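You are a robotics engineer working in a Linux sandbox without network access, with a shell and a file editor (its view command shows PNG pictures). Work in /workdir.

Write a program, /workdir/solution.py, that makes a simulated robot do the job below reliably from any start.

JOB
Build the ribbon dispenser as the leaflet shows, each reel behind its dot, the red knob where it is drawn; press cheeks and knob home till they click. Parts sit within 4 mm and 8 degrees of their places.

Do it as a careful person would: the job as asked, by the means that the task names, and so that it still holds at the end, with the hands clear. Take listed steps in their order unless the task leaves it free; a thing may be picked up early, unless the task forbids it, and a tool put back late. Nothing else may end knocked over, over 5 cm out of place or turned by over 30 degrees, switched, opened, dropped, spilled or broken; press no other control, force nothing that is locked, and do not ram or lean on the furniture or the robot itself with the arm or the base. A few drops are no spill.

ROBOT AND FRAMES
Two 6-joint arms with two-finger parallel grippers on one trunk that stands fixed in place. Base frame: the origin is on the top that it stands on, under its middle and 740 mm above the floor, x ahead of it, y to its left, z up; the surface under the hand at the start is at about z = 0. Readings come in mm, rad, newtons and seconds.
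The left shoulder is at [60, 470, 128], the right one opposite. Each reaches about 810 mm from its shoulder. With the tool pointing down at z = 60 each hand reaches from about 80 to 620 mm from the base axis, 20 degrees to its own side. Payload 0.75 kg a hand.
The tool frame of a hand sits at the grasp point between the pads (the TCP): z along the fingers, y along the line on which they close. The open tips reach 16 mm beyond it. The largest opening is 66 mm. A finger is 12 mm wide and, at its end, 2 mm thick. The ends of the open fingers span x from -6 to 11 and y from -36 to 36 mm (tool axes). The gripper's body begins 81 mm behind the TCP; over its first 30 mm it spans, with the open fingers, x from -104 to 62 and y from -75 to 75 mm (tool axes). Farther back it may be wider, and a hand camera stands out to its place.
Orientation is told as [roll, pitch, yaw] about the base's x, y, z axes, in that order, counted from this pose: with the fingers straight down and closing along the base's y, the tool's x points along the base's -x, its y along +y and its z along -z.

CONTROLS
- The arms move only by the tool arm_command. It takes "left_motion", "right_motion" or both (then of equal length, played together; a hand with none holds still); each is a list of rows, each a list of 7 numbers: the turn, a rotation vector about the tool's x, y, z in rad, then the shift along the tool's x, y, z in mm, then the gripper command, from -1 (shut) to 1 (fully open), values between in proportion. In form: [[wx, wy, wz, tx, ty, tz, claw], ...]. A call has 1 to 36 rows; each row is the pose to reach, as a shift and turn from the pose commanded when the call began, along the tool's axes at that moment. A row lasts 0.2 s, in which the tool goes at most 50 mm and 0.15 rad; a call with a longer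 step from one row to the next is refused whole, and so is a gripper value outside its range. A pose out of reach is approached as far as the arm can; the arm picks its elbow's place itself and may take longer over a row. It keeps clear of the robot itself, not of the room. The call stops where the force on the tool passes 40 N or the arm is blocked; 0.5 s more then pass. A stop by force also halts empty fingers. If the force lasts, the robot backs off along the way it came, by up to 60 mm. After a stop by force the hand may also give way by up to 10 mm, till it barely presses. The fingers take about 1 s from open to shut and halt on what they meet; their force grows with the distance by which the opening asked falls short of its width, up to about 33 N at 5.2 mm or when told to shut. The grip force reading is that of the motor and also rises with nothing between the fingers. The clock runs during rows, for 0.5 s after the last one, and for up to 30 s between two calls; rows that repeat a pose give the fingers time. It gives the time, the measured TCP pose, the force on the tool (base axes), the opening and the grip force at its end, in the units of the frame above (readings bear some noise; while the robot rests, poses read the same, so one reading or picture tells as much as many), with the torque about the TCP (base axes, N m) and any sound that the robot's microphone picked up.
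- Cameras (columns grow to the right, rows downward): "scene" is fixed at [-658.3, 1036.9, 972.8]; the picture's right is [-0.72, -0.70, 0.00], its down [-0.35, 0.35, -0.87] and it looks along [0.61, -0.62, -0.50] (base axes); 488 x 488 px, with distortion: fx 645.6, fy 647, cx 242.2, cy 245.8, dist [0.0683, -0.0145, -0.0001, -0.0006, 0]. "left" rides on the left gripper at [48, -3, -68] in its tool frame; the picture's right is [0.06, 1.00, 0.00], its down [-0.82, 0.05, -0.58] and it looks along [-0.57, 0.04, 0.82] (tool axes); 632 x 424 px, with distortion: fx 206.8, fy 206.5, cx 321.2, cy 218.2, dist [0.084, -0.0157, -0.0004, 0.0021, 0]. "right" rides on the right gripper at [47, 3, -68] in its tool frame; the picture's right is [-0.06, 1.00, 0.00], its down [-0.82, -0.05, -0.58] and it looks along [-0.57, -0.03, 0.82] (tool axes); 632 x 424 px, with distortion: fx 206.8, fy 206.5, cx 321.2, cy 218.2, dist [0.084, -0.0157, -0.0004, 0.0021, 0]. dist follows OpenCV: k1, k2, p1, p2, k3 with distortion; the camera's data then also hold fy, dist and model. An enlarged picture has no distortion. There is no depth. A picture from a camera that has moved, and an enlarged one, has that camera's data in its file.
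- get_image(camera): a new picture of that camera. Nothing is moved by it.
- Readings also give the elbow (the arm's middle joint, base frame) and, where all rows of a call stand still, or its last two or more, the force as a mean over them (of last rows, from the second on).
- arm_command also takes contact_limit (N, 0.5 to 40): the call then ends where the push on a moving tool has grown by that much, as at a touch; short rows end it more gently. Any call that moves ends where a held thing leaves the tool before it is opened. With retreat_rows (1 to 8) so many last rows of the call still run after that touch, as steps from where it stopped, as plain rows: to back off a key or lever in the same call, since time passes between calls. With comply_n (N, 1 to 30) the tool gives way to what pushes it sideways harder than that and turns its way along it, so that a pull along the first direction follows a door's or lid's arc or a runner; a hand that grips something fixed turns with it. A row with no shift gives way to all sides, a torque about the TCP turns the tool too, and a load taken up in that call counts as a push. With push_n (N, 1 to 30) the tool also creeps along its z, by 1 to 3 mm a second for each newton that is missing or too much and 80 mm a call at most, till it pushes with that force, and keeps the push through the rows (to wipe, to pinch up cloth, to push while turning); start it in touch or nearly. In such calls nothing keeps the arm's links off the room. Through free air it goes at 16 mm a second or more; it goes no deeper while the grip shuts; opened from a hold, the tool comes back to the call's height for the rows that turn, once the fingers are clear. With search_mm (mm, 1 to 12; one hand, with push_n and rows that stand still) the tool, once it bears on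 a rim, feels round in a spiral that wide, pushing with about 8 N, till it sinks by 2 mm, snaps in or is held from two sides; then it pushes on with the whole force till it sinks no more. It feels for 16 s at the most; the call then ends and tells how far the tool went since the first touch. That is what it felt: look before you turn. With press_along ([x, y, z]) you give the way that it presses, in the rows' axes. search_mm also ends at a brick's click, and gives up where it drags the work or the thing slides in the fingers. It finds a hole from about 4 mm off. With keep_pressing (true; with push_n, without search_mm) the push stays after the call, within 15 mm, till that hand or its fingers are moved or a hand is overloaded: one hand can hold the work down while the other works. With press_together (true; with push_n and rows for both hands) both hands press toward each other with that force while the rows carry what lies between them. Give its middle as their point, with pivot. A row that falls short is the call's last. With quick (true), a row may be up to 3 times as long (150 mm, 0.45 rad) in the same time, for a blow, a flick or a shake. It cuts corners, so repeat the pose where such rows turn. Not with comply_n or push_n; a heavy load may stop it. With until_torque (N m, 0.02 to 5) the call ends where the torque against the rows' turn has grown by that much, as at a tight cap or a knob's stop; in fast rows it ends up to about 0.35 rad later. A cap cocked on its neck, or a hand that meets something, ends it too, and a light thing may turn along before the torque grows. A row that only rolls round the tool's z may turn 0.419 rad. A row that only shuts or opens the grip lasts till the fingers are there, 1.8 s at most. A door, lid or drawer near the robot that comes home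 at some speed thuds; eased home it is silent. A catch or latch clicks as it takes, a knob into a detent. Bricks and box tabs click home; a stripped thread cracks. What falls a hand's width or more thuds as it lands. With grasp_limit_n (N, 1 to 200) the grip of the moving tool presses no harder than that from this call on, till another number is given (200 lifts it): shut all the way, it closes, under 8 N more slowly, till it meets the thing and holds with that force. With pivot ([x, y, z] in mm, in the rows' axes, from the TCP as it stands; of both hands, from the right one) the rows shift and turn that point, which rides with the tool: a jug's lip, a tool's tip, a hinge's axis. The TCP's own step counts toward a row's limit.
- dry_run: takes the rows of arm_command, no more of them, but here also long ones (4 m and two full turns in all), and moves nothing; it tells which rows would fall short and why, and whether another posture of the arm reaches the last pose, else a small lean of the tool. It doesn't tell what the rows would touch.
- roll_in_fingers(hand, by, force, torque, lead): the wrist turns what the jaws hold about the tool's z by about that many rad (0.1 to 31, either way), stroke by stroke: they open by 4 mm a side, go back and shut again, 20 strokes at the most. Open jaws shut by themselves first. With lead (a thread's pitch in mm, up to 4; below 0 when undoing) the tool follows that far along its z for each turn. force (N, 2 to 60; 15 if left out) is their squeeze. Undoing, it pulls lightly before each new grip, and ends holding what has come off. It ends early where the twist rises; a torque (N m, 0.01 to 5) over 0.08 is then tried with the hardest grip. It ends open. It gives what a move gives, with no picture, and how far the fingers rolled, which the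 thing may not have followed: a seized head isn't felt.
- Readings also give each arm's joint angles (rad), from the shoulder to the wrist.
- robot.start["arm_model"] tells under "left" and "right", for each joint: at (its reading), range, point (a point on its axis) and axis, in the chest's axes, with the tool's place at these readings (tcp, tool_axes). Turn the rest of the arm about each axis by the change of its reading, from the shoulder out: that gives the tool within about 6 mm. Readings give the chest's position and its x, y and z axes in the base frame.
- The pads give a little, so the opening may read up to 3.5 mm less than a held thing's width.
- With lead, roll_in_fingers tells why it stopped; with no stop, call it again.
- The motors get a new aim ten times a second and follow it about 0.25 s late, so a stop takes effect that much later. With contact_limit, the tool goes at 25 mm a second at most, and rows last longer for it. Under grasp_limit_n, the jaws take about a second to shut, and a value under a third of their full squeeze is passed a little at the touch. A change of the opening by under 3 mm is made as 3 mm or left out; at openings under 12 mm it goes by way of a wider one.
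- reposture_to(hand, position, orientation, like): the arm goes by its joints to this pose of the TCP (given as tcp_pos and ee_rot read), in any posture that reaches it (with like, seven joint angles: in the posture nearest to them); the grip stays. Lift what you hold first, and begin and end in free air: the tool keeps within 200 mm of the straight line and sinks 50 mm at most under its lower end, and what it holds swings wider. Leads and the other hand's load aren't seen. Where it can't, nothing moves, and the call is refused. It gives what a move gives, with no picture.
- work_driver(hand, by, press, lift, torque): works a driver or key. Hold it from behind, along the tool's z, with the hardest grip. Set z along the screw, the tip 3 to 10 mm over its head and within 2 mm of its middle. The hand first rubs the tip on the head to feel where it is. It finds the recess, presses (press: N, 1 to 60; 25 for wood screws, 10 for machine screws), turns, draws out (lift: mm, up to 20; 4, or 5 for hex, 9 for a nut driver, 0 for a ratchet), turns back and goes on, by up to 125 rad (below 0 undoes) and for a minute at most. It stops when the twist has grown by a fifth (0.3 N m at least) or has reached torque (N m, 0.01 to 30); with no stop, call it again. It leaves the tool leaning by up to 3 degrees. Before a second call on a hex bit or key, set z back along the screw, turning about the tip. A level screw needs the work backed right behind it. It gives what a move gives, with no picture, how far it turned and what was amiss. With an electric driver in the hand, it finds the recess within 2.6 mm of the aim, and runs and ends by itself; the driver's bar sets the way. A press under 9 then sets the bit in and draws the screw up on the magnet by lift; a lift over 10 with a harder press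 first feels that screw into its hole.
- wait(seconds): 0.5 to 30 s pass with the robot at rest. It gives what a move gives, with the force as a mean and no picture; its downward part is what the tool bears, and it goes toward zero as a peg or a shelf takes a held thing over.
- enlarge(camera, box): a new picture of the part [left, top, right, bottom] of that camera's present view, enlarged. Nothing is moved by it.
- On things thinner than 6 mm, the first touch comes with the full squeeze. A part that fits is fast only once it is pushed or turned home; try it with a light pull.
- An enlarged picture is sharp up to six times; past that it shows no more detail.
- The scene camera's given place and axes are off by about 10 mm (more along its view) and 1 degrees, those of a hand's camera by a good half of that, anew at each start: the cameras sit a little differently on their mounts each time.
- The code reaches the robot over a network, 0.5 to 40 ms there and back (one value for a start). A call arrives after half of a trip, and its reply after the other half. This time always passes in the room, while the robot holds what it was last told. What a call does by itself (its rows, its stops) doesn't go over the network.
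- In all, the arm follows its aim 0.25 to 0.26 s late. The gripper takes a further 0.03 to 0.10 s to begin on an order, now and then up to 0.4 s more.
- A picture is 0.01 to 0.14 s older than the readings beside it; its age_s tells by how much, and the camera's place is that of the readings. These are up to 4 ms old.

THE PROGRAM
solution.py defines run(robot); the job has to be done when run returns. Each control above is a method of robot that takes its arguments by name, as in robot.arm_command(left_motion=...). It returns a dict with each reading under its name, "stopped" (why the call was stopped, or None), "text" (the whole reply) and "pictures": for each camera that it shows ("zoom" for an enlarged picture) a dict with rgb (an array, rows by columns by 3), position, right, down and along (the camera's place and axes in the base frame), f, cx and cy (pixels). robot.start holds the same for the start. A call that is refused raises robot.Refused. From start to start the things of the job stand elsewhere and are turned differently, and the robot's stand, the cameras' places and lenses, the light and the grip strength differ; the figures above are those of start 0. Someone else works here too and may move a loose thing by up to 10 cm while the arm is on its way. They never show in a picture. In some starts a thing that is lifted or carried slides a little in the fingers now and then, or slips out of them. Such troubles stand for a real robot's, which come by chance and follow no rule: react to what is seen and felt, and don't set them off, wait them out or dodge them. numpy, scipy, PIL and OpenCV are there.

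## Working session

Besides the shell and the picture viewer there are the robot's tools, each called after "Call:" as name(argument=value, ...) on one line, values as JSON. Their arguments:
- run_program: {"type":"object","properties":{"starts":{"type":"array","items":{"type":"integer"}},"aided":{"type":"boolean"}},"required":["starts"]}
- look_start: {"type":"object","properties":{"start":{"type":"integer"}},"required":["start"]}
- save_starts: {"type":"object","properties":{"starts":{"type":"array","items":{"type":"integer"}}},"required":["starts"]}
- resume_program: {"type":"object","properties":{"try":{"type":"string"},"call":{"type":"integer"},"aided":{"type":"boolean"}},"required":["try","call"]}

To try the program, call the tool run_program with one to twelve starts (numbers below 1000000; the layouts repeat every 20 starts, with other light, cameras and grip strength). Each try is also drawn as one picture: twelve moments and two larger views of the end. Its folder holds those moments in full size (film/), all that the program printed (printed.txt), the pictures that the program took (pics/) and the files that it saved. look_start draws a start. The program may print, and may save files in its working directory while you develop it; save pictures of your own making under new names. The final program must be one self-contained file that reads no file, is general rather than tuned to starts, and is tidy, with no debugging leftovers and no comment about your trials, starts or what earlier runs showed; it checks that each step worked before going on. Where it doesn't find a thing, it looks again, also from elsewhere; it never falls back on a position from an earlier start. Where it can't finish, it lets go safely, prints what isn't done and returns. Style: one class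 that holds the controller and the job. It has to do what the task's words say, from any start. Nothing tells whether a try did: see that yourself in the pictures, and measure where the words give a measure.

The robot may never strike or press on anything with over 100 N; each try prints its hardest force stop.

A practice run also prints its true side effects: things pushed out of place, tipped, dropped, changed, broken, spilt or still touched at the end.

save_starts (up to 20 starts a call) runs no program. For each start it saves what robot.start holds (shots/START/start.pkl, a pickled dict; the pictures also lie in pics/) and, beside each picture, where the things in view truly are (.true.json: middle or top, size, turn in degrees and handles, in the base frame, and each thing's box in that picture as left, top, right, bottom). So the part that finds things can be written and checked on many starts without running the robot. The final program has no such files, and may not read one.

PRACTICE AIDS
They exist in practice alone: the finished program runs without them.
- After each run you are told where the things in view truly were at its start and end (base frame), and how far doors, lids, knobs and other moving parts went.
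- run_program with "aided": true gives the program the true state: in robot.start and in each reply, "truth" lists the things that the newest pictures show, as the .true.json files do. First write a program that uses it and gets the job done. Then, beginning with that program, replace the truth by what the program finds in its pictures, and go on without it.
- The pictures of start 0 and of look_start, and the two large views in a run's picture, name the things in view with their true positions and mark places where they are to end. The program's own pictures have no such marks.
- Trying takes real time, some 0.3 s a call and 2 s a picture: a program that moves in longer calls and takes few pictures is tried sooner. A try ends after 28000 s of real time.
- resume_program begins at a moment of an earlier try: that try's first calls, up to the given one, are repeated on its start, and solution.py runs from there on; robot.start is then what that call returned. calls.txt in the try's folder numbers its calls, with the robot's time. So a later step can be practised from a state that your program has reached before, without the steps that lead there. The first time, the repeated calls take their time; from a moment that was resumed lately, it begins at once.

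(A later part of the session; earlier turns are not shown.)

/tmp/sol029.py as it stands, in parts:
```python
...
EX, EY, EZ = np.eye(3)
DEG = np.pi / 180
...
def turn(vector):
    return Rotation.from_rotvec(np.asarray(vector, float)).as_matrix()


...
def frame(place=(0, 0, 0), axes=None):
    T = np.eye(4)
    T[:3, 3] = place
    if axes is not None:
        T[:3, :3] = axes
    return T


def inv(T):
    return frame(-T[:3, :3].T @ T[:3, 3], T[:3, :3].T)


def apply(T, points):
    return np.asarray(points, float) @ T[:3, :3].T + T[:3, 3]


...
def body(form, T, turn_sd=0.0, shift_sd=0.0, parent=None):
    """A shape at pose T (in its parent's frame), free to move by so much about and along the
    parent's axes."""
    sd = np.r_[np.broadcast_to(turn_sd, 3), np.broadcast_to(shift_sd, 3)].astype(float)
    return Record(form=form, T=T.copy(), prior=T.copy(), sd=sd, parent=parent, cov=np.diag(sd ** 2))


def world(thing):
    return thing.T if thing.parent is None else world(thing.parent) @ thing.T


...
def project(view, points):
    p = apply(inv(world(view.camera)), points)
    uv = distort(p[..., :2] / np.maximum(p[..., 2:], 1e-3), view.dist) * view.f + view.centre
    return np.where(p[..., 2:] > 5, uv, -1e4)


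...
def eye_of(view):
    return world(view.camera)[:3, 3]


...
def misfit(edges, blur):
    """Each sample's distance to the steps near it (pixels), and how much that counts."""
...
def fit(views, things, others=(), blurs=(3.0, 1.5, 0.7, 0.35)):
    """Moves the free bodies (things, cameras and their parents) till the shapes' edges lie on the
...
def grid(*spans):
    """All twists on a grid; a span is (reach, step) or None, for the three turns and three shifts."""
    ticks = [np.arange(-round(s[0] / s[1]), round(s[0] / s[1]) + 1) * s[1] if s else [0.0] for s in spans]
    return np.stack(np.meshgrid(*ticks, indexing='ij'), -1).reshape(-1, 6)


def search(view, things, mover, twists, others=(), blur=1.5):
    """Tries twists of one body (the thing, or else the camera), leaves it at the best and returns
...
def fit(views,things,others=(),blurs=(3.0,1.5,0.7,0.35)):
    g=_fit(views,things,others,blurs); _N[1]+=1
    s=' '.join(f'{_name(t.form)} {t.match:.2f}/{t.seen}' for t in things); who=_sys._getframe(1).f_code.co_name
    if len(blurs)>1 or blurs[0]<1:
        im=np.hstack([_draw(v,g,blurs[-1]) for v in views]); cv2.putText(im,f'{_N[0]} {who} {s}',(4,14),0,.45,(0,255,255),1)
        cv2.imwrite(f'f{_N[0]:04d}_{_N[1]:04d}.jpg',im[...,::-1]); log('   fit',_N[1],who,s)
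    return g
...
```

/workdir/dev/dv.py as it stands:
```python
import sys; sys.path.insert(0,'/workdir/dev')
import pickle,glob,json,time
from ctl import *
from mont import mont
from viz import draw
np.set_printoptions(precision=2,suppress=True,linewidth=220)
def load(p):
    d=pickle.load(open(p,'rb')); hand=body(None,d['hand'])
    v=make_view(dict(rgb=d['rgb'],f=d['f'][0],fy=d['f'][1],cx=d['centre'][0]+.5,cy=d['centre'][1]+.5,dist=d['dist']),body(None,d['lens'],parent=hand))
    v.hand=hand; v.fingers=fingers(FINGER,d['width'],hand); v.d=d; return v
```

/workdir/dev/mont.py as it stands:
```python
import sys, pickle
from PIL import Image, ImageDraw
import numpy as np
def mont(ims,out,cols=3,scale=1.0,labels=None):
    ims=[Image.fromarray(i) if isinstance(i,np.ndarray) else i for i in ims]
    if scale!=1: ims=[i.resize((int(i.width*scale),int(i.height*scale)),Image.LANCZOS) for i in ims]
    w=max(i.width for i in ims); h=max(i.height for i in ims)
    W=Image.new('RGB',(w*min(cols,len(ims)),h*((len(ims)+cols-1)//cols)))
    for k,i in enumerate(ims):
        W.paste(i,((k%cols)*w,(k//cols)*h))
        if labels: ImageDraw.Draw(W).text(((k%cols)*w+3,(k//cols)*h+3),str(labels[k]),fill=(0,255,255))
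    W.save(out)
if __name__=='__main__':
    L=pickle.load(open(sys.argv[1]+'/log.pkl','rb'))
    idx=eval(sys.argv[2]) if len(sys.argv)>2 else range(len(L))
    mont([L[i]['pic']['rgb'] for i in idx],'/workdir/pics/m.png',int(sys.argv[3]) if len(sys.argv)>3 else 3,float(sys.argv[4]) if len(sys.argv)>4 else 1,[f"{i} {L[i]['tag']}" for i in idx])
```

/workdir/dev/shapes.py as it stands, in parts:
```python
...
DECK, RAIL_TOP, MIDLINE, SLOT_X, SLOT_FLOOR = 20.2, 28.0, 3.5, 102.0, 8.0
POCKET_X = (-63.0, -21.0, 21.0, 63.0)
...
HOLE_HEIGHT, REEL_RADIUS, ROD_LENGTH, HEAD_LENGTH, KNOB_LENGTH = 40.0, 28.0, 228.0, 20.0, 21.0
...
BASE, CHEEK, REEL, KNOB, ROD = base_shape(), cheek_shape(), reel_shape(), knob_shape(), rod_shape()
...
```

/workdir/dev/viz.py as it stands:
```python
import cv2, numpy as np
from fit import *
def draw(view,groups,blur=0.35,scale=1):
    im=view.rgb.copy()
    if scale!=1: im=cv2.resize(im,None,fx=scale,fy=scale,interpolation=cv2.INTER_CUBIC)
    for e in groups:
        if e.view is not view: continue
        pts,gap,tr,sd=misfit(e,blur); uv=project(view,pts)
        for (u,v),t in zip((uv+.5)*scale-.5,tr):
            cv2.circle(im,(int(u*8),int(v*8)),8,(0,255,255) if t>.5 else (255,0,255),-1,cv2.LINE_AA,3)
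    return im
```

```bash
cd /workdir/dev && cat find.py kin.py; cat show.sh sb.sh sheet.py
```

```text
from shapes import *
from kin import *
#<<
# ---------------------------------------------------------------- finding things by colour

LEAFLET_X = 520.0                                         # the work area ends here, ahead of the robot

# Hue from, hue to (degrees), least chroma, least and most lightness.
TINTS = {'pink': (347, 390, 14, 40, 100), 'yellow': (70, 112, 36, 45, 100), 'teal': (170, 245, 8, 22, 100),
         'purple': (280, 347, 14, 12, 100), 'red': (5, 41, 36, 12, 75), 'beech': (64, 100, 14, 38, 100),
         'brown': (30, 66, 10, 5, 68)}


def tinted(lab, name):
    low, high, chroma, dark, light = TINTS[name]
    hue = (np.degrees(np.arctan2(lab[..., 2], lab[..., 1])) - low) % 360
    return ((hue < high - low) & (np.hypot(lab[..., 1], lab[..., 2]) > chroma)
            & (lab[..., 0] > dark) & (lab[..., 0] <= light))


def patches(view, mask, z, least, most):
    """The middles, at height z, of the mask's patches that show between least and most mm^2."""
    count, _, stats, middles = cv2.connectedComponentsWithStats(mask.astype(np.uint8))
    places = at_height(view, middles[1:], z)
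    reach = (places - eye_of(view)) @ world(view.camera)[:3, 2]
    area = stats[1:, cv2.CC_STAT_AREA] * (reach / view.f[0]) ** 2
    keep = (area > least) & (area < most) & (stats[1:, cv2.CC_STAT_AREA] > 5) & (np.hypot(*places[:, :2].T) < 750)
    return places[keep][np.argsort(-area[keep])]


def base_guesses(view):
    """Poses of the base that put its dots on coloured spots of the picture, the best first."""
    spots = [patches(view, tinted(view.lab, name), DECK, 35, 450) for name in COLOURS]
    guesses = []
    for i, j in ((0, 3), (0, 2), (1, 3), (0, 1), (1, 2), (2, 3)):
        for a in spots[i]:
            for b in spots[j]:
                pitch = (b - a) / (j - i)
                if not 31 < np.linalg.norm(pitch) < 54:
                    continue
                hits = sum(np.any(np.linalg.norm(spots[k] - a - (k - i) * pitch, axis=1) < 7) for k in range(4))
                T = flat(0, 0, 0, heading(pitch))
                T = shifted(T, (a + b) / 2 - apply(T, (DOTS[i] + DOTS[j]) / 2))
                middle, eye = (a + b) / 2, eye_of(view)
                T = shifted(T, (middle - eye) * (42 / np.linalg.norm(pitch) - 1))
                if all(np.linalg.norm(T[:3, 3] - other[:3, 3]) > 25 for _, other in guesses):
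                    guesses.append((hits, T))
    return [T for _, T in sorted(guesses, key=lambda guess: -guess[0])]


def fit_base(view, guess, others, slack):
    """The base near a guess, where the camera may be turned by slack (rad) from where it is thought."""
    best = None
    leans = (0.0,) if slack < 2 * DEG else (0.0, -slack, slack)
    for lean in leans:
        base = body(BASE, guess, slack + np.array([0, 0, 3 * DEG]), (15, 15, 1 + 250 * slack))
        base.T = guess @ frame(DOTS[0]) @ frame(axes=turn(EX * lean)) @ frame(-DOTS[0])
        fit([view], [base], others, (4, 2.5, 1.5, 0.7, 0.35))
        if best is None or base.match > best.match:
            best = base
        if best.match > 0.85:
            break
    return best


def track_base(view, guess, others):
    """The base near where it was, for a camera whose place is well known."""
    base = body(BASE, guess, np.array([0.6, 0.6, 3]) * DEG, (6, 6, 2))
    search(view, [base], base, grid(None, None, (3 * DEG, 0.75 * DEG), (9, 1), (9, 1), None), others, 1.0)
    fit([view], [base], others, (1.2, 0.7, 0.35))
    return base


def silhouette(view, thing):
    """Which pixels a thing covers."""
    uv = project(view, apply(world(thing), thing.form.edges[:, :3]))
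    mask = np.zeros(view.lab.shape[:2], np.uint8)
    cv2.fillConvexPoly(mask, cv2.convexHull(np.clip(uv, -2000, 2000).round().astype(np.int32)), 1)
    return mask > 0


def tint_share(view, thing, tint, others):
    """The share of the thing's visible middle that has its tint."""
    points = thing.form.edges[:, :3]
    core = thing.form.middle + (points - thing.form.middle) * (0.8 if thing.form is not ROD else [0.5, 0.5, 0.95])
    if thing.form is ROD:
        core = np.vstack([core, np.linspace(0, ROD_LENGTH - 5, 60)[:, None] * EZ])
    core = apply(world(thing), core)
    uv = project(view, core)
    keep = inside(view, uv) & ~hidden(core, eye_of(view), others)
    return float(tinted(colours_at(view.lab, uv[keep]), tint).mean()) if keep.sum() > 8 else 0.0


def stances(form):
    """The ways in which a part may rest on a level top: its pose at the origin, and the turns to try."""
    lying, half = turn(EY * 90 * DEG), np.arange(0, 180, 15) * DEG
    whole = np.r_[half, half + np.pi]
    if form is CHEEK:
        return [(frame(), half), (frame((-30, 0, 5), lying), whole)]
    if form is REEL:
        return [(frame(REEL_RADIUS * EZ, lying), half), (frame(11 * EZ), [0.0])]
    if form is ROD:
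        return [(frame(11 * EZ, turn(EY * 91.5 * DEG)), whole)]
    return [(frame(), [0.0]), (frame((-KNOB_LENGTH / 2, 0, 12), lying), whole[::2]),
            (frame(KNOB_LENGTH * EZ, turn(EX * np.pi)), [0.0]), (frame(5 * EZ, turn(EY * 25 * DEG)), whole[::2])]


def hulls(mask, least):
    """The convex hulls of a mask's patches of more than so many pixels."""
    out = np.zeros(mask.shape, np.uint8)
    for contour in cv2.findContours(mask.astype(np.uint8), cv2.RETR_EXTERNAL, cv2.CHAIN_APPROX_SIMPLE)[0]:
        if cv2.contourArea(contour) > least:
            cv2.fillConvexPoly(out, cv2.convexHull(contour), 1)
    return out > 0


def opened(mask, size):
    size = int(size) | 1
    return cv2.morphologyEx(mask.astype(np.uint8), cv2.MORPH_OPEN, np.ones((size, size), np.uint8)) > 0


def in_work_area(place):
    return 40 < place[0] < LEAFLET_X and abs(place[1]) < 520


def seeds(view, part, known, base, on_base):
    """Places where a part may be, by its colour, leaving out things that are known. A cheek has the base's
    own colour, so after it has left the hand near the base, places along the base come first."""
    light, per_mm = view.lab[..., 0], view.f[0] / eye_of(view)[2]
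    coarse = np.stack(np.meshgrid(*[np.arange(4, n, 8) for n in view.size]), -1)
    near = cv2.resize(at_height(view, coarse, 0)[..., 0].clip(-1e3, 1e3), view.lab.shape[1::-1]) < LEAFLET_X
    mask = tinted(view.lab, part.tint)
    for thing in known + [body(BASE, base)] * (part.form is CHEEK or not on_base):
        mask &= ~silhouette(view, thing)
    masks, wood = [mask], tinted(view.lab, 'beech') & near
    if part.form is CHEEK and mask.any():
        grounds = [hulls(opened(m, 5 * per_mm), (70 * per_mm) ** 2) for m in (wood, near & (view.lab[..., 1] < -6))]
        masks = [mask & ground for ground in grounds] + [mask & (light < np.median(light[mask]) - 8)]
    elif part.tint == 'yellow' and wood.any():
        tone = np.hypot(view.lab[..., 1], view.lab[..., 2]) + np.degrees(np.arctan2(view.lab[..., 2], view.lab[..., 1]))
        masks = [mask & (tone > np.median(tone[wood]) + more) for more in (30, 18, 8)] + [mask]
    least, most = (120, 1300) if part.form is KNOB else (260 if on_base else 150, 6000)
    height = 36 if part.form is REEL else part.form.middle[2] + 6
    places = []
    for mask in masks:
        for place in patches(view, opened(mask, 4 * per_mm), height, least, most):
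            if in_work_area(place) and all(np.linalg.norm(place - other) > 20 for other in places):
                places.append(place)
    along = apply(base, [(x, MIDLINE, RAIL_TOP + 5) for x in range(-105, 106, 35)])
    gaps = np.linalg.norm((along - part.near)[:, :2], axis=1)
    first = [along[i] for i in np.argsort(gaps)[:4] if part.form is CHEEK and part.taken and gaps[i] < 130]
    return [place for place in first + places[:5] if inside(view, project(view, place[None]))[0]]


def refine(views, part, T, others, turn_sd=3 * DEG, shift_sd=4.0, blurs=(2, 1.2, 0.7, 0.35), parent=None):
    """Fits a part near a pose. Its 'merit' tells how well the edges agree, from 0 to 1; its 'likeness'
    counts the colour too. A rod that is not in the hand has to show its head."""
    thing = body(part.form, T, turn_sd, shift_sd, parent)
    if part.form is CHEEK and parent is None and T[2, 2] > 0.9:
        others = others + [body(HOLDER, np.eye(4), parent=thing)]
    groups = fit(views, [thing], others, blurs)
    thing.merit = thing.match * thing.seen / (thing.seen + 4)
    if part.form is ROD and parent is not views[0].hand and groups:
        head = misfit(groups[0], blurs[-1])[2][groups[0].local[:, 2] < 1]
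        thing.merit = min(thing.merit, np.sum(head > 0.5) / (len(head) + 2))
    share = tint_share(views[0], thing, part.tint, others)
    mistaken = part.form is REEL and any(tint_share(views[0], thing, tint, others) > share for tint in COLOURS)
    thing.likeness = 0.0 if mistaken else thing.merit * min(1.0, 0.3 + 1.4 * share)
    return thing


def locate(view, part, seed, others, askew=False):
    """The best fit of a part near the line of sight through a point: resting in any way on the table or
    a low top, or else askew or on something higher."""
    tries, pixel = [], project(view, seed)
    shifts = grid(None, None, None, (20, 2), (20, 2), None)
    rests = [(0.0, np.eye(3)), (8.0, np.eye(3))]
    if askew:
        rests = [(20.0, np.eye(3)), (28.0, np.eye(3))]
        rests += [(top, turn(turn(EZ * way) @ EX * lean * DEG)) for top, lean in ((10.0, 18), (22.0, 18), (18.0, 38))
                  for way in np.arange(0, 360, 45) * DEG]
    for index, (stance, yaws) in enumerate(stances(part.form)):
        middle = apply(stance, part.form.middle)
        for top, lean in rests if index == 1 or part.form is REEL else rests[:2]:
            x, y, z = at_height(view, pixel, top + middle[2])
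            for yaw in yaws:
                thing = body(part.form, frame((x, y, z), lean @ turn(EZ * yaw)) @ frame(-middle) @ stance)
                tries.append((search(view, [thing], thing, shifts, others, 2.5), thing.T))
    tries.sort(key=lambda t: -t[0])
    spread = (10 * DEG, 10.0, (3, 2, 1.2, 0.7, 0.35)) if askew else (np.array([3, 3, 8]) * DEG, (6, 6, 3))
    return max([refine([view], part, T, others, *spread) for _, T in tries[:12 if askew else 6]],
               key=lambda thing: thing.likeness)


def wood_patches(view):
    """The outlines on the table of the patches of light wood that are long enough for the rod."""
    mask = opened(tinted(view.lab, 'beech'), 3).astype(np.uint8)
    patches = []
    for contour in cv2.findContours(mask, cv2.RETR_EXTERNAL, cv2.CHAIN_APPROX_SIMPLE)[0]:
        rim = at_height(view, contour[:, 0], 8.0)
        (x, y), sides, angle = cv2.minAreaRect(rim[:, :2].astype(np.float32))
        if 120 < max(sides) < 450 and np.hypot(x, y) < 700 and x < LEAFLET_X:
            patches.append(Record(rim=rim, width=min(sides), T=flat(x, y, 0, (angle + 90 * (sides[1] > sides[0])) * DEG)))
    return patches


def locate_rod(view, part, patch, others):
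    """Fits of the rod on or along a patch of light wood, the best first."""
    tries = []
    twists = grid(None, None, (6 * DEG, 1.5 * DEG), (40, 5), (min(patch.width / 2 + 6, 75), 2.5), None)
    for end in (0, np.pi):
        for z, dip in ((27.0, 0.0), (8.0, 1.5 * DEG), (16.0, 1.5 * DEG)):
            pivot = body(None, np.eye(4), parent=body(None, patch.T @ flat(0, 0, z, end)))
            thing = body(ROD, frame(axes=turn(EY * (90 * DEG + dip))) @ frame(-ROD.middle), parent=pivot)
            search(view, [thing], pivot, twists, others, 3.0)
            thing = body(ROD, np.eye(4), parent=body(None, world(thing)))
            search(view, [thing], thing, grid(None, None, None, (2, 1), (2, 1), (45, 1.5)), others)
            tries.append(refine([view], part, world(thing), others, 1.5 * DEG, 3.0))
    return sorted(tries, key=lambda thing: -thing.likeness)


def locate_threaded_rod(view, seat, others):
    """The best fit of the rod part way through the cheeks, its head sagging."""
    tries = []
    for out in range(10, 215, 20):
        for sag in (0, 2, 4, 7):
            line_up = body(None, frame(seat[:3, 3], axes_with_z(seat[:3, 2] + EZ * sag * DEG)))
            thing = body(ROD, frame(-out * EZ), parent=line_up)
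            tries.append((search(view, [thing], thing, grid(None, None, None, (3, 1), (3, 1), (10, 1)), others), world(thing)))
    return body(ROD, max(tries, key=lambda t: t[0])[1])
from geom import *
#<<
# ---------------------------------------------------------------- arm kinematics

JOINTS = [0, 1, 3, 4, 5, 6]
ERROR_SD = np.r_[np.array([1, 1, 1, 3, 3, 3]) * DEG, [0.3 * DEG] * 3, [1.5] * 3, [0.5 * DEG] * 3, [1.0] * 3]


def arm_chain(model, chest):
    u, _, v = np.linalg.svd(np.array(model['tool_axes']).T)
    limits = np.array(model['range'])[JOINTS] + [0.08, -0.08]
    limits[0, 1], limits[2, 0], limits[4, 1] = 1.32, 0.45, 1.85
    return Record(axes=unit(np.array(model['axis'])[JOINTS]) @ chest[:3, :3].T, limits=limits,
                  points=apply(chest, np.array(model['point'])[JOINTS]),
                  at=np.array(model['at'])[JOINTS], tool=chest @ frame(model['tcp'], u @ v))


def corrected(chain, errors):
    """The chain with its joint offsets, the twist of its foot and the twist of its tool applied."""
    foot, tool = nudged(np.eye(4), errors[6:12]), nudged(np.eye(4), errors[12:])
    return Record(axes=chain.axes @ foot[:3, :3].T, points=apply(foot, chain.points), limits=chain.limits,
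                  at=chain.at - errors[:6], tool=foot @ chain.tool @ tool)


def forward(chain, q):
    """The tool's pose at joint angles q, and its twist for a turn of each joint."""
    T, axes, points = np.eye(4), [], []
    turns = Rotation.from_rotvec(chain.axes * (q - chain.at)[:, None]).as_matrix()
    for R, axis, point in zip(turns, chain.axes, chain.points):
        axes.append(T[:3, :3] @ axis)
        points.append(apply(T, point))
        T = T @ frame(point - R @ point, R)
    T = T @ chain.tool
    return T, np.hstack([axes, np.cross(axes, T[:3, 3] - np.array(points))]).T


def joints_for(chain, T, q, bounded=True):
    """The joint angles nearest to q for a tool pose, and by how far (mm) they miss it."""
    scale = np.array([200.0, 200, 200, 1, 1, 1])
    low, high = chain.limits.T if bounded else (-np.inf, np.inf)
    for _ in range(20):
        here, J = forward(chain, q)
        miss, J = twist_between(here, T) * scale, J * scale[:, None]
        step = np.linalg.solve(J.T @ J + 25 * np.eye(6), J.T @ miss)
        stuck = (q <= low) & (step < 0) | (q >= high) & (step > 0)
        if stuck.any():
            J = J * ~stuck
            step = np.linalg.solve(J.T @ J + 25 * np.eye(6), J.T @ miss)
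        step *= min(1.0, 0.5 / max(np.abs(step).max(), 1e-9))
        before, q = q, np.clip(q + step, low, high)
        if np.abs(q - before).max() < 5e-5:
            break
    return q, float(np.linalg.norm(miss))


def posture_for(chain, T):
    """The elbow-up joint angles for a tool pose, and by how far (mm) they miss it."""
    outward = T[:3, 3] - 200 * T[:3, 2] - chain.points[0]
    swing = wrap(heading(outward) - heading(chain.points[4] - chain.points[0])) * chain.axes[0, 2]
    q = np.array([chain.at[0] + swing, 0.3, 1.5, 0.0, 1.2, 0.0])
    here = forward(chain, q)[0]
    local = inv(here) @ T
    q[5] = -np.arctan2(local[1, 0] - local[0, 1], local[0, 0] + local[1, 1])
    q[5] *= -np.sign(chain.axes[5] @ chain.tool[:3, 2])
    return joints_for(chain, T, q)


def carried(lever):
    """The matrix that takes a twist about one point to the same twist about a point at lever from it."""
    return np.block([[np.eye(3), np.zeros((3, 3))], [np.cross(np.eye(3), lever).T, np.eye(3)]])


def calibrate(arms, sightings, rests):
    """Fits the arms' errors, and the places where the base rested flat, to all sightings of it."""
    used = sorted({s.rest for s in sightings})
    n = 18 * len(arms)
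    for _ in range(4):
        H = np.diag(np.r_[np.tile(ERROR_SD ** -2, len(arms)), np.full(3 * len(used), 1e-9)])
        g = -np.r_[np.concatenate([arm.errors / ERROR_SD ** 2 for arm in arms]), np.zeros(3 * len(used))]
        for s in sightings:
            hand, joints = forward(s.arm.true, s.q)
            seen = hand @ s.relative
            i, k = 18 * [arm is s.arm for arm in arms].index(True), n + 3 * used.index(s.rest)
            moves = np.hstack([joints, carried(hand[:3, 3]), np.kron(np.eye(2), hand[:3, :3])])
            J = np.zeros((6, len(g)))
            J[:, i:i + 18] = carried(seen[:3, 3] - hand[:3, 3]) @ moves
            J[2:5, k:k + 3] = -np.eye(3)
            miss = twist_between(seen, rests[s.rest])
            s.misfit = miss @ s.weight @ miss
            weight = s.weight / (1 + s.misfit / 60) if s.tried else s.weight
            s.tried = True
            H += J.T @ weight @ J
            g += J.T @ weight @ miss
        step = np.linalg.solve(H, g)
        for i, arm in enumerate(arms):
            arm.errors = arm.errors + step[18 * i:18 * i + 18]
            arm.true = corrected(arm.chain, arm.errors)
        for k, rest in enumerate(used):
            rests[rest] = nudged(rests[rest], np.r_[0, 0, step[n + 3 * k:n + 3 * k + 3], 0])
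#!/bin/bash
# show.sh rundir [from-pattern]
awk "/${2:-> fit_cheek}/{f=1} f" /workdir/runs/$1/out.txt | grep -v '  fit ' | grep -v '^\[[0-9]*\] > ' | grep -v '< open_to' | sed 's/ rest .*//; s/stopped in row/SIR/g; s/\(held [a-z ]* 0\...\)[0-9]*\( \[[^]]*\]\).*/\1\2/; s/  */ /g' | cut -c1-${3:-200}
#!/bin/bash
# sb.sh run pattern before after
grep -v '  fit \|^\[[0-9]*\] > \|  !! \|\] seat ' /workdir/runs/$1/out.txt | sed 's/ rest .*//; s/stopped in row/SIR/g; s/  */ /g; s/\[ /[/g' | grep -m${5:-1} -B${3:-10} -A${4:-3} "$2" | cut -c1-170
import sys,glob
from mont import mont
from PIL import Image
d='/workdir/runs/'+sys.argv[1]; ims=[]
for n in sys.argv[2].split(','):
    if n[0]=='v':
        import pickle; ims.append(Image.fromarray(pickle.load(open(f'{d}/v{int(n[1:]):04d}.pkl','rb'))['rgb']))
    else: ims.append(Image.open(sorted(glob.glob(f'{d}/f{int(n):04d}_*.jpg'))[-1]).crop((0,0,632,424)))
mont(ims,'/workdir/pics/m.png',int(sys.argv[3]) if len(sys.argv)>3 else 3,float(sys.argv[4]) if len(sys.argv)>4 else 1)
```

```bash
cd /workdir/dev && ls ../runs | tail -20; ./show.sh 029_start63 '> fit_rod' 170 | grep 'rod\|JAM' | head -90
```

```text
027_start56
028_start50
028_start54
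028_start57
028_start59
029_start60
029_start61
029_start62
029_start63
029_start64
029_start65
029_start66
029_start67
029_start68
029_start69
030_start67
031_start63
032_start66
033_start63
034_start63
[318] spot rod 0.26 (381.7,69.2,27.6) z[0. 1. 0.] yaw 89.5
[319] spot rod 0.26 (374.1,66.2,17.6) z[ 0.01 1. -0.03] yaw -90.1
[320] spot rod 0.82 (383.7,298.9,23.6) z[ 0.01 -1. -0.03] yaw 89.5
[320] plan rod True 1.46 left 22 (383.7,308.9,33.4) z[ 0. -0.31 -0.95] yaw 90.3 (245.6,121.8,57.6) z[-0. -0.34 -0.94] yaw 88.6
[323] < resight left rod (382.4,295.4,26.0) z[-0. -1. -0.01] yaw -91.9
[328] < resight left rod (382.4,295.7,27.0) z[-0. -1. 0.01] yaw 94.3
[334] held rod 0.84 [ 0.01 0.03 0.03 -0.58 0.03 -0.71]
[337] held rod 0.97 [-0. 0.04 -0.01 0.1 -0. -0.21]
[341] held rod 0.97 [-0.01 0.04 -0.02 0.02 -0.01 -0.02]
[346] rod 236 [-0.28 0.05 -0.23 -0.08 -1. 0.1 ] [-0.9 0.9 -0.2]
[348] held rod 0.97 [-0. 0.01 -0.01 0.01 -0. 0. ]
[349] rod 228 [-0.16 0.05 -0.19 -0.18 -0.27 0.79] [-0.2 -0.4 -0.4]
[351] held rod 0.97 [ 0. -0.05 0. -0.02 0. -0. ]
[352] rod 220 [ 0.6 0.51 0.09 -4.75 1.52 0.01] [-0.2 4.6 1.4]
[354] held rod 0.97 [ 0.25 -0.62 0.69 0.1 -0.14 -0.2 ]
[355] rod 204 [-0.02 -0.13 0.07 0.45 -2.23 -1.73] [ 0.4 0.6 -2.3]
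[357] held rod 0.96 [ 0.08 -0.7 0.22 0.09 -0.05 -0.21]
[358] rod 188 [-0. -0.34 -0. 0.73 -1.54 -0.34] [-0.6 1.1 -0.1]
[360] held rod 0.97 [-0.04 -0.27 -0.13 -0.09 0.03 0.06]
[361] rod 172 [-0.32 0.23 0.03 0.75 -1.86 -0.01] [-1.1 1.1 -0.7]
[363] held rod 0.97 [-0.02 -0.71 -0.07 -0.03 -0. -0.15]
[364] rod 156 [-0.32 0.31 -0.25 0.52 -0.85 -0.9 ] [-1.7 1.5 -0.8]
[366] held rod 0.97 [-0.02 -0.89 -0.06 -0.02 0. -0.18]
[367] rod 140 [-0.09 0.09 -0.27 -0.88 -0.44 -0.63] [-1.6 1.8 0.4]
[369] held rod 0.97 [ 0.01 -0.62 0.01 -0.05 -0.01 -0.07]
[370] rod 124 [-0.2 -0.15 -0.16 0.38 -1.19 -0.11] [-1.9 1.6 0.1]
[372] held rod 0.97 [-0.01 -0.12 -0.03 -0.01 0.01 -0.01]
[373] rod 108 [ 0.14 -0.05 0.11 0.92 -1.3 -0.63] [-1.7 0.4 -1.8]
[375] held rod 0.97 [-0. -0.44 -0.01 0. -0.01 -0.08]
[376] rod 92 [ 0.03 0.07 0.04 -0.78 -0.95 -0.95] [-2.3 1.1 -0.2]
[378] held rod 0.96 [ 0. -0.54 -0. 0.01 0. -0.16]
[379] rod 76 [-0.13 0.15 -0.11 -0.43 -0.78 -0.7 ] [-2. 0.6 -0.3]
[381] held rod 0.95 [ 0. -0.34 0. -0.01 0. -0.12]
[382] rod 60 [-0.24 -0.09 0.04 -0.32 -1.08 -0.49] [-1.9 1.1 0. ]
[384] held rod 0.95 [-0.01 -0.44 -0.03 -0.05 0. 0.03]
[385] rod 44 [ 0.04 -0.07 -0.15 -0.42 -0.82 -0.28] [-1.8 1. -1. ]
[387] held rod 0.92 [-0. 0.03 -0. 0.01 0.02 -0.01]
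[388] rod 36 [-0.07 0.18 0.15 -0.39 -1.02 -0.21] [-2.8 2.5 -0.9]
[390] held rod 0.93 [ 0. 0.03 0. -0.02 -0.02 0.04]
[391] rod 28 [-0.07 0.2 0.27 0.46 -1.16 -0.43] [-2.6 1.4 -0.8]
[393] held rod 0.92 [-0. -0.02 -0.02 -0. 0.03 0.03]
[394] rod 20 [-0.57 0.86 0.08 -4.33 -0.94 -1.69] [-5. 7.4 2.4]
[396] held rod 0.94 [ 0.02 -1.72 0.05 -0.07 0.01 -0.29]
[397] rod 12 [-0.47 0.98 0.14 -7.09 3.38 -2.01] [-4.8 10.9 3.3]
[399] held rod 0.91 [ 0.16 -1.66 0.74 0.2 -0.14 -0.58]
[399] JAM [-0. -0. -0.73 5.15 1.94 0. ]
[404] rod 27 [-0.22 -0.33 -0.07 -3.31 -0.78 -0.34] [-4.4 2.9 1.3]
[406] held rod 0.95 [-0.06 0.62 -0.28 0.07 0.05 -0.06]
[407] rod 19 [-0.05 -0. 0.16 -4.77 3.04 -0.64] [-3.9 6.1 2.6]
[409] held rod 0.93 [-0.01 0.03 -0.05 -0.05 0.02 0.1 ]
[410] rod 11 [-0.18 0.54 0.57 -9.79 4.25 -1.32] [-4.9 13.3 6.1]
[412] held rod 0.92 [ 0.07 -0.37 0.35 0.18 -0.06 -0.25]
[412] JAM [-0. 0. -0.27 2.74 0.91 0. ]
[417] rod 27 [ 0.09 0.98 -0.04 -1.5 0.62 0.76] [-1.3 1.6 0. ]
[419] held rod 0.95 [-0.09 0.73 -0.41 0.04 0.09 0.05]
[420] rod 19 [-0.25 1.48 0.2 -5.49 0. -0.17] [-2.7 6.8 0.9]
[422] held rod 0.94 [-0.12 -0.32 -0.56 0.08 0.1 -0.13]
[423] rod 11 [-0.18 1.68 0.44 -8.93 2.78 -1.13] [-3. 12.4 3.6]
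[425] held rod 0.93 [ 0.03 -0.44 0.13 0.65 -0.04 -0.74]
[425] JAM [-0. 0. -0.01 3.8 1.4 0. ]
[429] rod 28 [-0.05 -0.13 0.84 -0.87 -0.26 0.28] [-0.9 0.7 0.3]
[431] held rod 0.95 [-0.05 0.4 -0.24 0.07 0.07 -0.01]
[432] rod 20 [-0.06 0.79 0.87 -4.63 0.67 -0.89] [-0.4 5.8 0.4]
[434] held rod 0.92 [-0.01 -0.63 -0.04 -0.02 -0.01 -0.12]
[435] rod 12 [ -0.24 1.25 1.13 -10.52 4.04 -1.43] [-3. 13.8 4.2]
[437] held rod 0.95 [ 0.13 -1.01 0.69 0.17 -0.11 -0.3 ]
[438] rod 0 [-0.19 1.21 1.7 -7.67 6.25 -2.78] [-0.9 11. 1.2]
[440] held rod 0.93 [ 0.18 -0.94 1.06 1.88 0.08 -1.84]
[444] seat rod 0.24 0.27 [-0. 0.57 -1.45 -2.66 1.99 -1.8 ]
[444] !! fit_rod rod the rod is not seen on its seat
[444] SETBACK the rod is not seen on its seat
[453] seat rod 0.26 0.88 [ 0. -0.36 0.07 -0. 0.54 0.67]
[497] seat rod 0.31 0.31 [-0.01 -0.82 -0.05 -1.87 0.19 -3.52]
[497] !! fit_knob knob the rod is not seen on its seat
[497] SETBACK the rod is not seen on its seat
[508] seat rod 0.88 0.88 [ 0. -0.33 0.15 -0.37 0.49 0.45]
[515] seat rod 0.3 0.3 [-0.01 -0.76 -0.37 -1.52 0.26 -3.57]
[515] !! fit_knob knob the rod is not seen on its seat
[515] SETBACK the rod is not seen on its seat
[534] seat rod 0.88 0.88 [ 0. -0.36 0.12 -0.4 0.5 0.41]
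[554] seat rod 0.3 0.3 [-0.01 -1.13 -0.3 -1.54 0.04 -3.41]
[554] !! fit_knob knob the rod is not seen on its seat
[554] SETBACK the rod is not seen on its seat
[565] seat rod 0.88 0.88 [-0. -0.3 0.15 -0. 0.52 0.46]
[572] seat rod 0.34 0.34 [-0.01 -0.79 0.33 -1.64 0.1 -3.75]
[572] !! fit_knob knob the rod is not seen on its seat
[572] SETBACK the rod is not seen on its seat
[593] seat rod 0.85 0.85 [ 0. -0.46 0.1 -0.48 0.47 0.44]
[612] seat rod 0.31 0.31 [-0. -0.71 -0.39 -1.64 0.15 -3.71]
[612] !! fit_knob knob the rod is not seen on its seat
```

```bash
cd /workdir/runs && for d in 02[0-9]_* 03*; do n=$(grep -c JAM $d/out.txt 2>/dev/null); r=$(grep -c '\] rod ' $d/out.txt 2>/dev/null); [ "$r" != "0" ] && echo -n "$d:$n/$r  "; done; echo; cd ../dev; python3 - <<'E'
import re,glob
for d in sorted(glob.glob('/workdir/runs/02[49]_*')+glob.glob('/workdir/runs/031_*')):
    L=open(d+'/out.txt').read().split('\n'); on=False; s=[]
    for l in L:
        m=re.match(r'\[\d+\] rod (\d+)',l)
        if m: on=True; out=int(m[1]); continue
        m=re.match(r'\[\d+\] held rod \S+ \[(.*)\]',l)
        if m and on: s.append((out,float(m[1].split()[1]))); on=False
    print(d[-11:],' '.join(f'{p:+.1f}' for o,p in s[:21]))
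E
```

```text
021_start13:0/20  023_start40:0/19  023_start41:0/20  023_start42:0/20  023_start44:0/20  023_start45:0/20  023_start46:0/20  023_start47:0/19  023_start48:1/22  023_start49:0/19  024_start50:0/19  024_start51:0/19  024_start52:0/19  024_start53:0/20  024_start54:0/20  024_start55:0/20  024_start56:0/19  024_start57:0/20  024_start58:0/20  024_start59:0/19  029_start60:0/19  029_start61:0/20  029_start62:0/20  029_start63:3/28  029_start64:0/20  029_start65:0/20  029_start67:0/19  029_start68:0/20  029_start69:0/19  031_start63:0/21  032_start66:0/20  033_start63:9/42  034_start63:13/51  
024_start50 +0.0 +0.1 -0.4 -0.6 -0.5 -0.3 -0.4 -0.4 -0.4 -0.2 -0.3 -0.2 +0.1 +0.2 +0.1 +0.1 +0.2 +0.4 +0.1
024_start51 +0.0 -0.0 +0.1 -0.4 -0.1 +0.0 +0.0 +0.1 -0.2 +0.1 +0.1 +0.1 +0.1 +0.2 +0.1 +0.1 +0.1 +0.7 +0.4
024_start52 +0.0 -0.0 -0.7 -0.2 -0.3 -0.4 -0.2 -0.3 -0.1 +0.0 -0.0 -0.5 -0.1 +0.1 +0.1 -0.0 +0.2 +0.2 +0.2
024_start53 -0.0 +0.1 -0.1 -0.1 -0.3 +0.0 -0.0 -0.2 +0.0 +0.1 +0.1 -0.1 +0.2 +0.1 +0.1 +0.1 +0.2 +0.4 +0.4 +0.4
024_start54 +0.1 +0.0 -0.2 -0.2 -0.1 -0.3 -0.4 -0.1 -0.2 -0.2 -0.1 +0.1 +0.1 +0.2 +0.1 +0.1 +0.2 +0.6 +0.1 +0.0
024_start55 +0.1 -0.0 -0.1 -0.0 +0.0 +0.0 -0.0 -0.1 +0.1 +0.1 +0.1 +0.3 +0.2 +0.1 +0.1 +0.1 +0.1 +0.4 +0.4 +0.1
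024_start56 +0.0 -0.1 -0.3 -0.0 -0.2 -0.1 -0.4 +0.0 +0.1 -0.1 +0.1 +0.1 +0.1 -0.0 +0.1 +0.1 +0.2 +0.1 +0.1
024_start57 +0.0 +0.0 -0.2 -0.2 -0.0 -0.1 +0.0 -0.1 -0.2 +0.1 -0.2 +0.1 +0.2 +0.2 +0.1 +0.1 +0.1 +0.7 +0.6 +0.6
024_start58 -0.0 +0.0 -0.7 -0.4 -0.6 -0.6 -0.3 -0.6 -0.2 -0.4 -0.1 -0.3 -0.5 -0.1 +0.1 +0.0 -0.4 +0.8 +0.6 +0.5
024_start59 -0.0 +0.1 -1.0 -0.1 -0.2 -0.2 -0.2 -0.1 +0.1 -0.2 -0.3 -0.1 +0.0 +0.1 +0.1 +0.1 +0.2 +0.4 +0.4
029_start60 +0.1 -0.1 -0.4 -0.1 +0.0 -0.4 -0.3 +0.0 -0.3 -0.2 -0.0 +0.1 +0.2 +0.2 +0.1 +0.1 +0.3 +0.3 +0.5
029_start61 +0.0 +0.0 -0.2 -0.6 +0.0 -0.1 -0.3 -0.3 -0.1 -0.1 +0.1 -0.1 +0.2 +0.1 +0.1 +0.1 +0.1 +0.2 +0.3 -0.2
029_start62 +0.1 -0.0 -0.0 -0.2 -0.1 -0.2 +0.0 -0.1 +0.1 -0.0 +0.1 -0.3 -0.3 +0.1 +0.1 +0.1 +0.1 +0.6 +0.5 +0.0
029_start63 +0.0 -0.1 -0.6 -0.7 -0.3 -0.7 -0.9 -0.6 -0.1 -0.4 -0.5 -0.3 -0.4 +0.0 +0.0 -0.0 -1.7 -1.7 +0.6 +0.0 -0.4
029_start64 +0.0 +0.0 +0.0 -0.4 -0.4 -0.1 -0.2 +0.0 -0.1 -0.2 +0.0 +0.1 +0.2 +0.2 +0.1 +0.0 +0.1 +0.4 +0.2 +0.1
029_start65 +0.1 -0.0 -0.2 -0.0 -0.1 -0.1 -0.2 -0.2 +0.0 -0.2 -0.0 -0.0 -0.0 -0.0 +0.1 +0.1 +0.3 +0.6 +0.5 +0.2
029_start66 
029_start67 +0.0 +0.0 -0.1 -0.1 +0.0 -0.1 +0.0 +0.1 -0.1 +0.1 +0.1 +0.4 +0.1 +0.2 +0.1 +0.1 +0.7 +0.7 +0.4
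029_start68 -0.0 +0.0 -0.4 -0.2 -0.2 -0.3 -0.5 -0.3 -0.3 -0.1 -0.4 -0.2 +0.3 +0.2 +0.2 +0.1 +0.6 +0.6 +0.5 +0.2
029_start69 +0.0 +0.1 -1.2 -0.0 -0.1 -0.2 +0.0 -0.3 +0.0 -0.2 -0.2 -0.1 +0.1 +0.2 +0.1 +0.2 +0.2 +0.3 +0.3
031_start63 +0.1 +0.0 -1.0 -0.5 +0.1 -0.2 -0.5 -0.2 -0.6 -0.5 -0.3 -0.3 -0.4 +0.1 -0.6 -0.1 +0.1 +0.2 +0.5 +0.4 +0.4
```

```bash
cd /workdir/dev && python3 sheet.py 029_start63 v377,v383,v386,v389,v392,v395 3 0.8; ls ../runs/029_start63/v03[789]*
```

```text
../runs/029_start63/v0371.pkl
../runs/029_start63/v0372.pkl
../runs/029_start63/v0374.pkl
../runs/029_start63/v0375.pkl
../runs/029_start63/v0377.pkl
../runs/029_start63/v0378.pkl
../runs/029_start63/v0380.pkl
../runs/029_start63/v0381.pkl
../runs/029_start63/v0383.pkl
../runs/029_start63/v0384.pkl
../runs/029_start63/v0386.pkl
../runs/029_start63/v0387.pkl
../runs/029_start63/v0389.pkl
../runs/029_start63/v0390.pkl
../runs/029_start63/v0392.pkl
../runs/029_start63/v0393.pkl
../runs/029_start63/v0395.pkl
../runs/029_start63/v0396.pkl
../runs/029_start63/v0398.pkl
../runs/029_start63/v0399.pkl
```

View /workdir/pics/m.png

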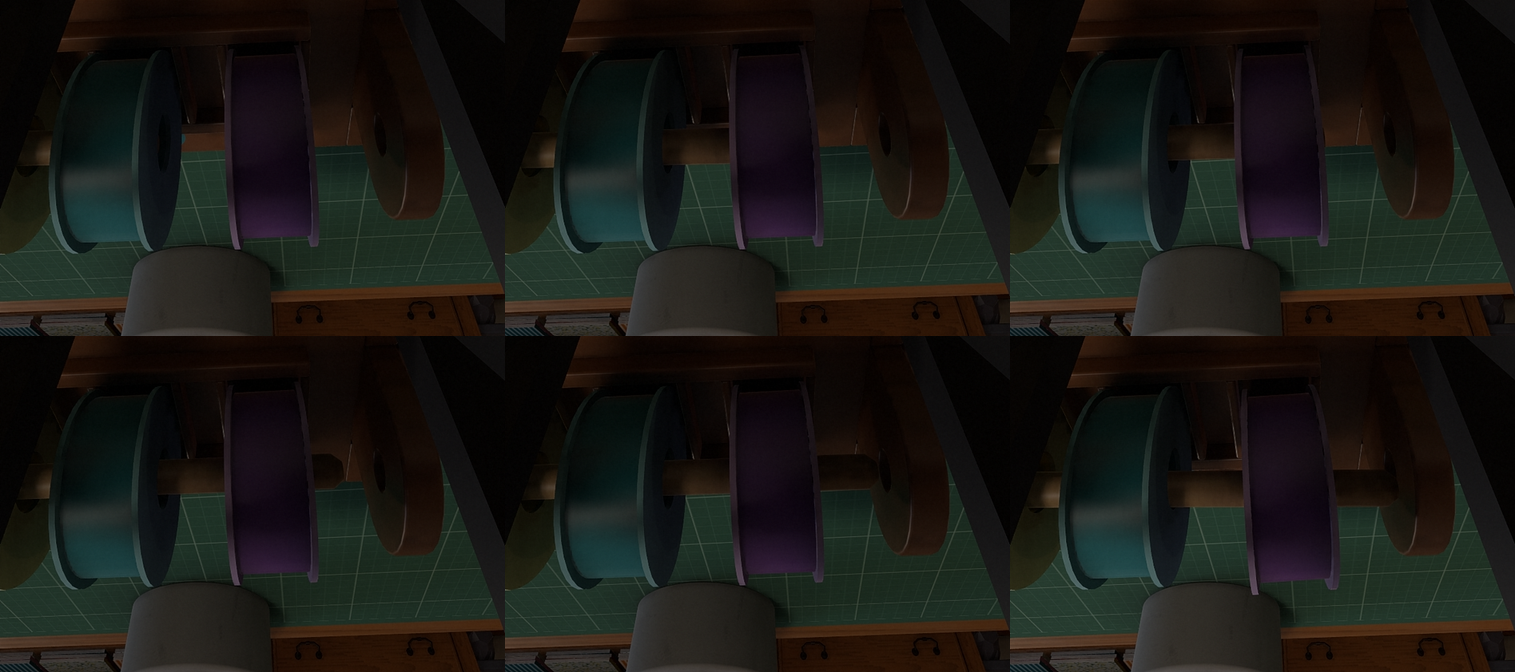

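```bash
cd /workdir/dev && cat > t40.py <<'E'
from dv import *
import re
from PIL import Image
def on_axle(x): return frame((x, MIDLINE, SLOT_FLOOR + HOLE_HEIGHT), turn(EY * 90 * DEG))
CH=frame((SLOT_X,MIDLINE,SLOT_FLOOR)); RS=[on_axle(x) for x in POCKET_X]; SEAT=on_axle(-SLOT_X-5)
def one(p,show=None):
    v=load(p); guess=v.d['base']; first=True
    base = body(BASE, np.eye(4), np.array([0.4 * first, 0.4 * first, 1.5]) * DEG, (4, 4, 1.5 * first), body(None, guess))
    cheek=body(CHEEK,CH,parent=base)
    things = [base,cheek] + [body(REEL, T, parent=base) for T in RS[2:]]
    search(v, things, base, grid(None, None, None, (18, 1), (4, 1), None), v.fingers, 1.0)
    fit([v], things, v.fingers, (1.5, 0.7, 0.35))
    B=world(base); held=inv(guess)@v.d['held'][0][1]; out=(SEAT-held)[0,3]
    if out>85: return
    pivot=body(None,np.eye(4),(0,1.5*DEG,0.01*DEG),0,parent=body(None,B@frame((-SLOT_X,MIDLINE,48))))
    rod=body(ROD,frame((-5-out,0,0),SEAT[:3,:3]),0,(2,0,0),parent=pivot)
    others=v.fingers+[body(t.form,world(t)) for t in things]+[body(REEL,B@RS[1])]
    sc=search(v,[rod],pivot,grid(None,(1.6*DEG,0.1*DEG),None,None,None,None),others,0.7)
    g=fit([v],[rod],others,(0.7,0.35))
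    up=(inv(B)@world(rod))[2,2]*204
    eye=apply(inv(B),eye_of(v))
    if show is not None:
        im=np.clip(v.rgb.astype(float)*2,0,255).astype(np.uint8)
        for e in g+fit([v],[body(CHEEK,world(cheek))],others[:2],(0.35,)):
            pts,gap,tr,sd=misfit(e,0.35)
            for (a,b),t in zip(project(v,pts),tr): cv2.circle(im,(int(a*8),int(b*8)),8,(0,255,255) if t>.5 else (255,0,255),-1,cv2.LINE_AA,3)
        show.append(Image.fromarray(im))
    return out,up,rod.match,rod.seen,sc,eye
if __name__=='__main__':
  for d in sys.argv[1:]:
    s='';show=[]
    for p in sorted(glob.glob(f'/workdir/runs/{d}/v*.pkl')):
        if pickle.load(open(p,'rb'))['who']!='watch': continue
        r=one(p,show)
        if r: s+=f' {r[0]:.0f}:{r[1]:+.1f}({r[2]:.1f}/{r[3]})'
        if r: eye=r[5]
    print(d,eye.round(),s)
  mont(show[:12],'/workdir/pics/m.png',4,0.7)
E
python3 t40.py 029_start60 029_start61 029_start62 029_start64 029_start65 029_start67 029_start68 029_start69 031_start63 033_start63 034_start63 029_start63
```

```text
029_start60 [ 59. 120. 128.]  76:+0.4(0.9/32) 60:+0.0(1.0/29) 42:+0.9(1.0/33) 37:+3.8(0.9/44) 28:+4.3(0.8/53) 21:+2.4(0.9/55) 12:+0.9(0.9/49) 1:+1.0(1.0/46)
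029_start61 [  70. -122.  128.]  76:-0.2(0.8/26) 61:-0.2(0.9/18) 44:+2.1(0.9/26) 37:+2.4(0.8/36) 29:+2.4(0.8/45) 20:+1.2(0.9/38) 12:+1.2(0.9/40) 5:+1.2(0.9/44) -0:+0.9(0.9/56)
029_start62 [  78. -117.  125.]  76:-5.4(0.5/26) 61:+3.2(1.0/14) 44:+1.5(1.0/24) 37:+3.2(0.8/36) 28:+1.1(0.8/43) 21:+4.8(0.9/44) 12:+1.2(1.0/40) 5:+1.7(1.0/47) -2:+2.0(0.8/60)
029_start64 [  72. -117.  127.]  76:+2.2(0.8/24) 61:+0.6(1.0/16) 44:-5.9(0.6/26) 35:+4.1(0.7/39) 29:+2.0(0.9/43) 20:+2.6(1.0/46) 13:+2.3(1.0/39) 4:+2.4(0.9/48) 1:+2.2(0.8/54)
029_start65 [ 61. 114. 121.]  76:+0.8(0.5/29) 61:+0.3(1.0/23) 45:+0.9(1.0/23) 36:+1.4(0.6/38) 29:+1.7(0.8/48) 21:+0.2(0.9/49) 12:+0.7(1.0/42) 4:+0.1(1.0/43) 3:+0.1(1.0/44)
029_start67 [  56. -115.  121.]  77:+0.1(0.8/36) 60:-0.1(1.0/30) 45:+3.4(0.9/27) 36:+2.3(0.9/45) 28:+3.5(0.8/54) 19:+1.0(0.9/47) 13:+1.2(0.9/44) 2:+1.7(0.9/59)
029_start68 [  80. -118.  123.]  76:+0.8(0.7/22) 59:+0.7(1.0/14) 44:+0.3(0.8/32) 36:+3.2(0.6/38) 29:+2.8(0.7/44) 21:+0.2(1.0/36) 12:+0.6(1.0/38) 4:+1.2(0.8/52) 2:+0.5(0.8/54)
029_start69 [  52. -127.  128.]  76:+2.6(0.9/35) 61:+3.5(1.0/30) 45:+2.2(1.0/30) 36:+1.8(1.0/45) 27:+5.2(0.8/56) 20:+2.2(0.9/57) 12:+1.3(1.0/51) -1:+1.8(1.0/51)
031_start63 [ 63. 118. 123.]  74:+1.6(0.6/34) 58:+0.1(0.7/23) 42:+4.6(0.9/30) 34:+3.2(0.7/44) 26:+2.3(0.6/52) 20:+0.6(0.7/45) 14:+0.4(0.8/45) 8:+0.4(0.8/45) 0:+0.5(0.8/45)
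033_start63 [ 74. 126. 123.]  78:+5.5(0.6/33) 62:-0.6(0.2/26) 45:-0.6(0.4/26) 37:-0.3(0.5/43) 29:-4.6(0.3/51) 24:-5.2(0.3/55) 25:-5.2(0.3/55) 27:-3.6(0.3/49) 24:-3.4(0.4/53) 25:+5.9(0.7/54) 25:+6.0(0.6/56) 27:-5.1(0.3/51) 24:+3.8(0.5/58) 26:+4.9(0.8/56) 25:+5.0(0.7/55) 25:+4.5(0.7/55) 26:-4.4(0.3/51) 24:-4.4(0.3/51) 27:+1.7(0.7/51) 24:-4.7(0.3/52) 25:-4.5(0.3/52) 28:-4.4(0.3/51) 24:-4.4(0.3/53) 24:-4.4(0.4/53) 27:+1.7(0.7/55) 21:+0.2(0.6/47) 16:-0.0(0.7/46) 7:-0.2(0.7/44) 0:-0.2(0.7/46)
034_start63 [ 63. 117. 122.]  75:-1.7(0.6/34) 60:-2.1(0.6/27) 44:+0.3(0.5/32) 38:+3.8(0.5/45) 37:+4.3(0.5/44) 33:+4.5(0.5/49) 39:-6.2(0.5/36) 28:-4.7(0.4/53) 23:-4.1(0.5/50) 23:-4.3(0.6/50) 29:-5.3(0.4/52) 35:-4.4(0.5/45) 28:-3.1(0.2/49) 24:-2.8(0.2/55) 22:-2.4(0.2/53) 28:-2.2(0.2/53) 23:-5.6(0.5/48) 23:-2.5(0.3/54) 22:-2.6(0.3/54) 29:-2.3(0.3/52) 30:-3.2(0.4/51) 24:-4.0(0.6/49) 24:-4.3(0.6/49) 27:-3.8(0.5/54) 23:-2.2(0.5/52) 23:-2.3(0.4/48) 23:-2.4(0.3/49) 25:-3.0(0.3/53) 25:-5.9(0.5/56) 30:-6.1(0.3/47) 26:+0.8(0.4/52) 23:-3.1(0.2/50) 22:-2.9(0.3/52) 29:-5.3(0.3/49) 34:-5.9(0.3/43) 29:+6.4(0.3/48) 25:-3.0(0.2/53) 22:-3.8(0.2/50) 25:-5.9(0.5/52) 23:-2.0(0.3/50)
029_start63 [ 29. 114. 124.]  76:+0.4(0.7/33) 60:+2.8(0.8/23) 44:+0.8(0.8/30) 36:-0.2(0.7/44) 27:+0.3(0.6/52) 24:+6.0(0.7/54) 19:+5.9(0.8/48) 31:-1.0(0.6/49) 24:-1.3(0.5/59) 21:-1.2(0.6/53) 29:-6.0(0.4/52) 25:-5.4(0.5/54) 20:-5.2(0.5/55) 29:-2.3(0.6/50) 24:-1.6(0.5/60) 22:-1.6(0.6/54) 8:-1.1(0.6/36)
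```

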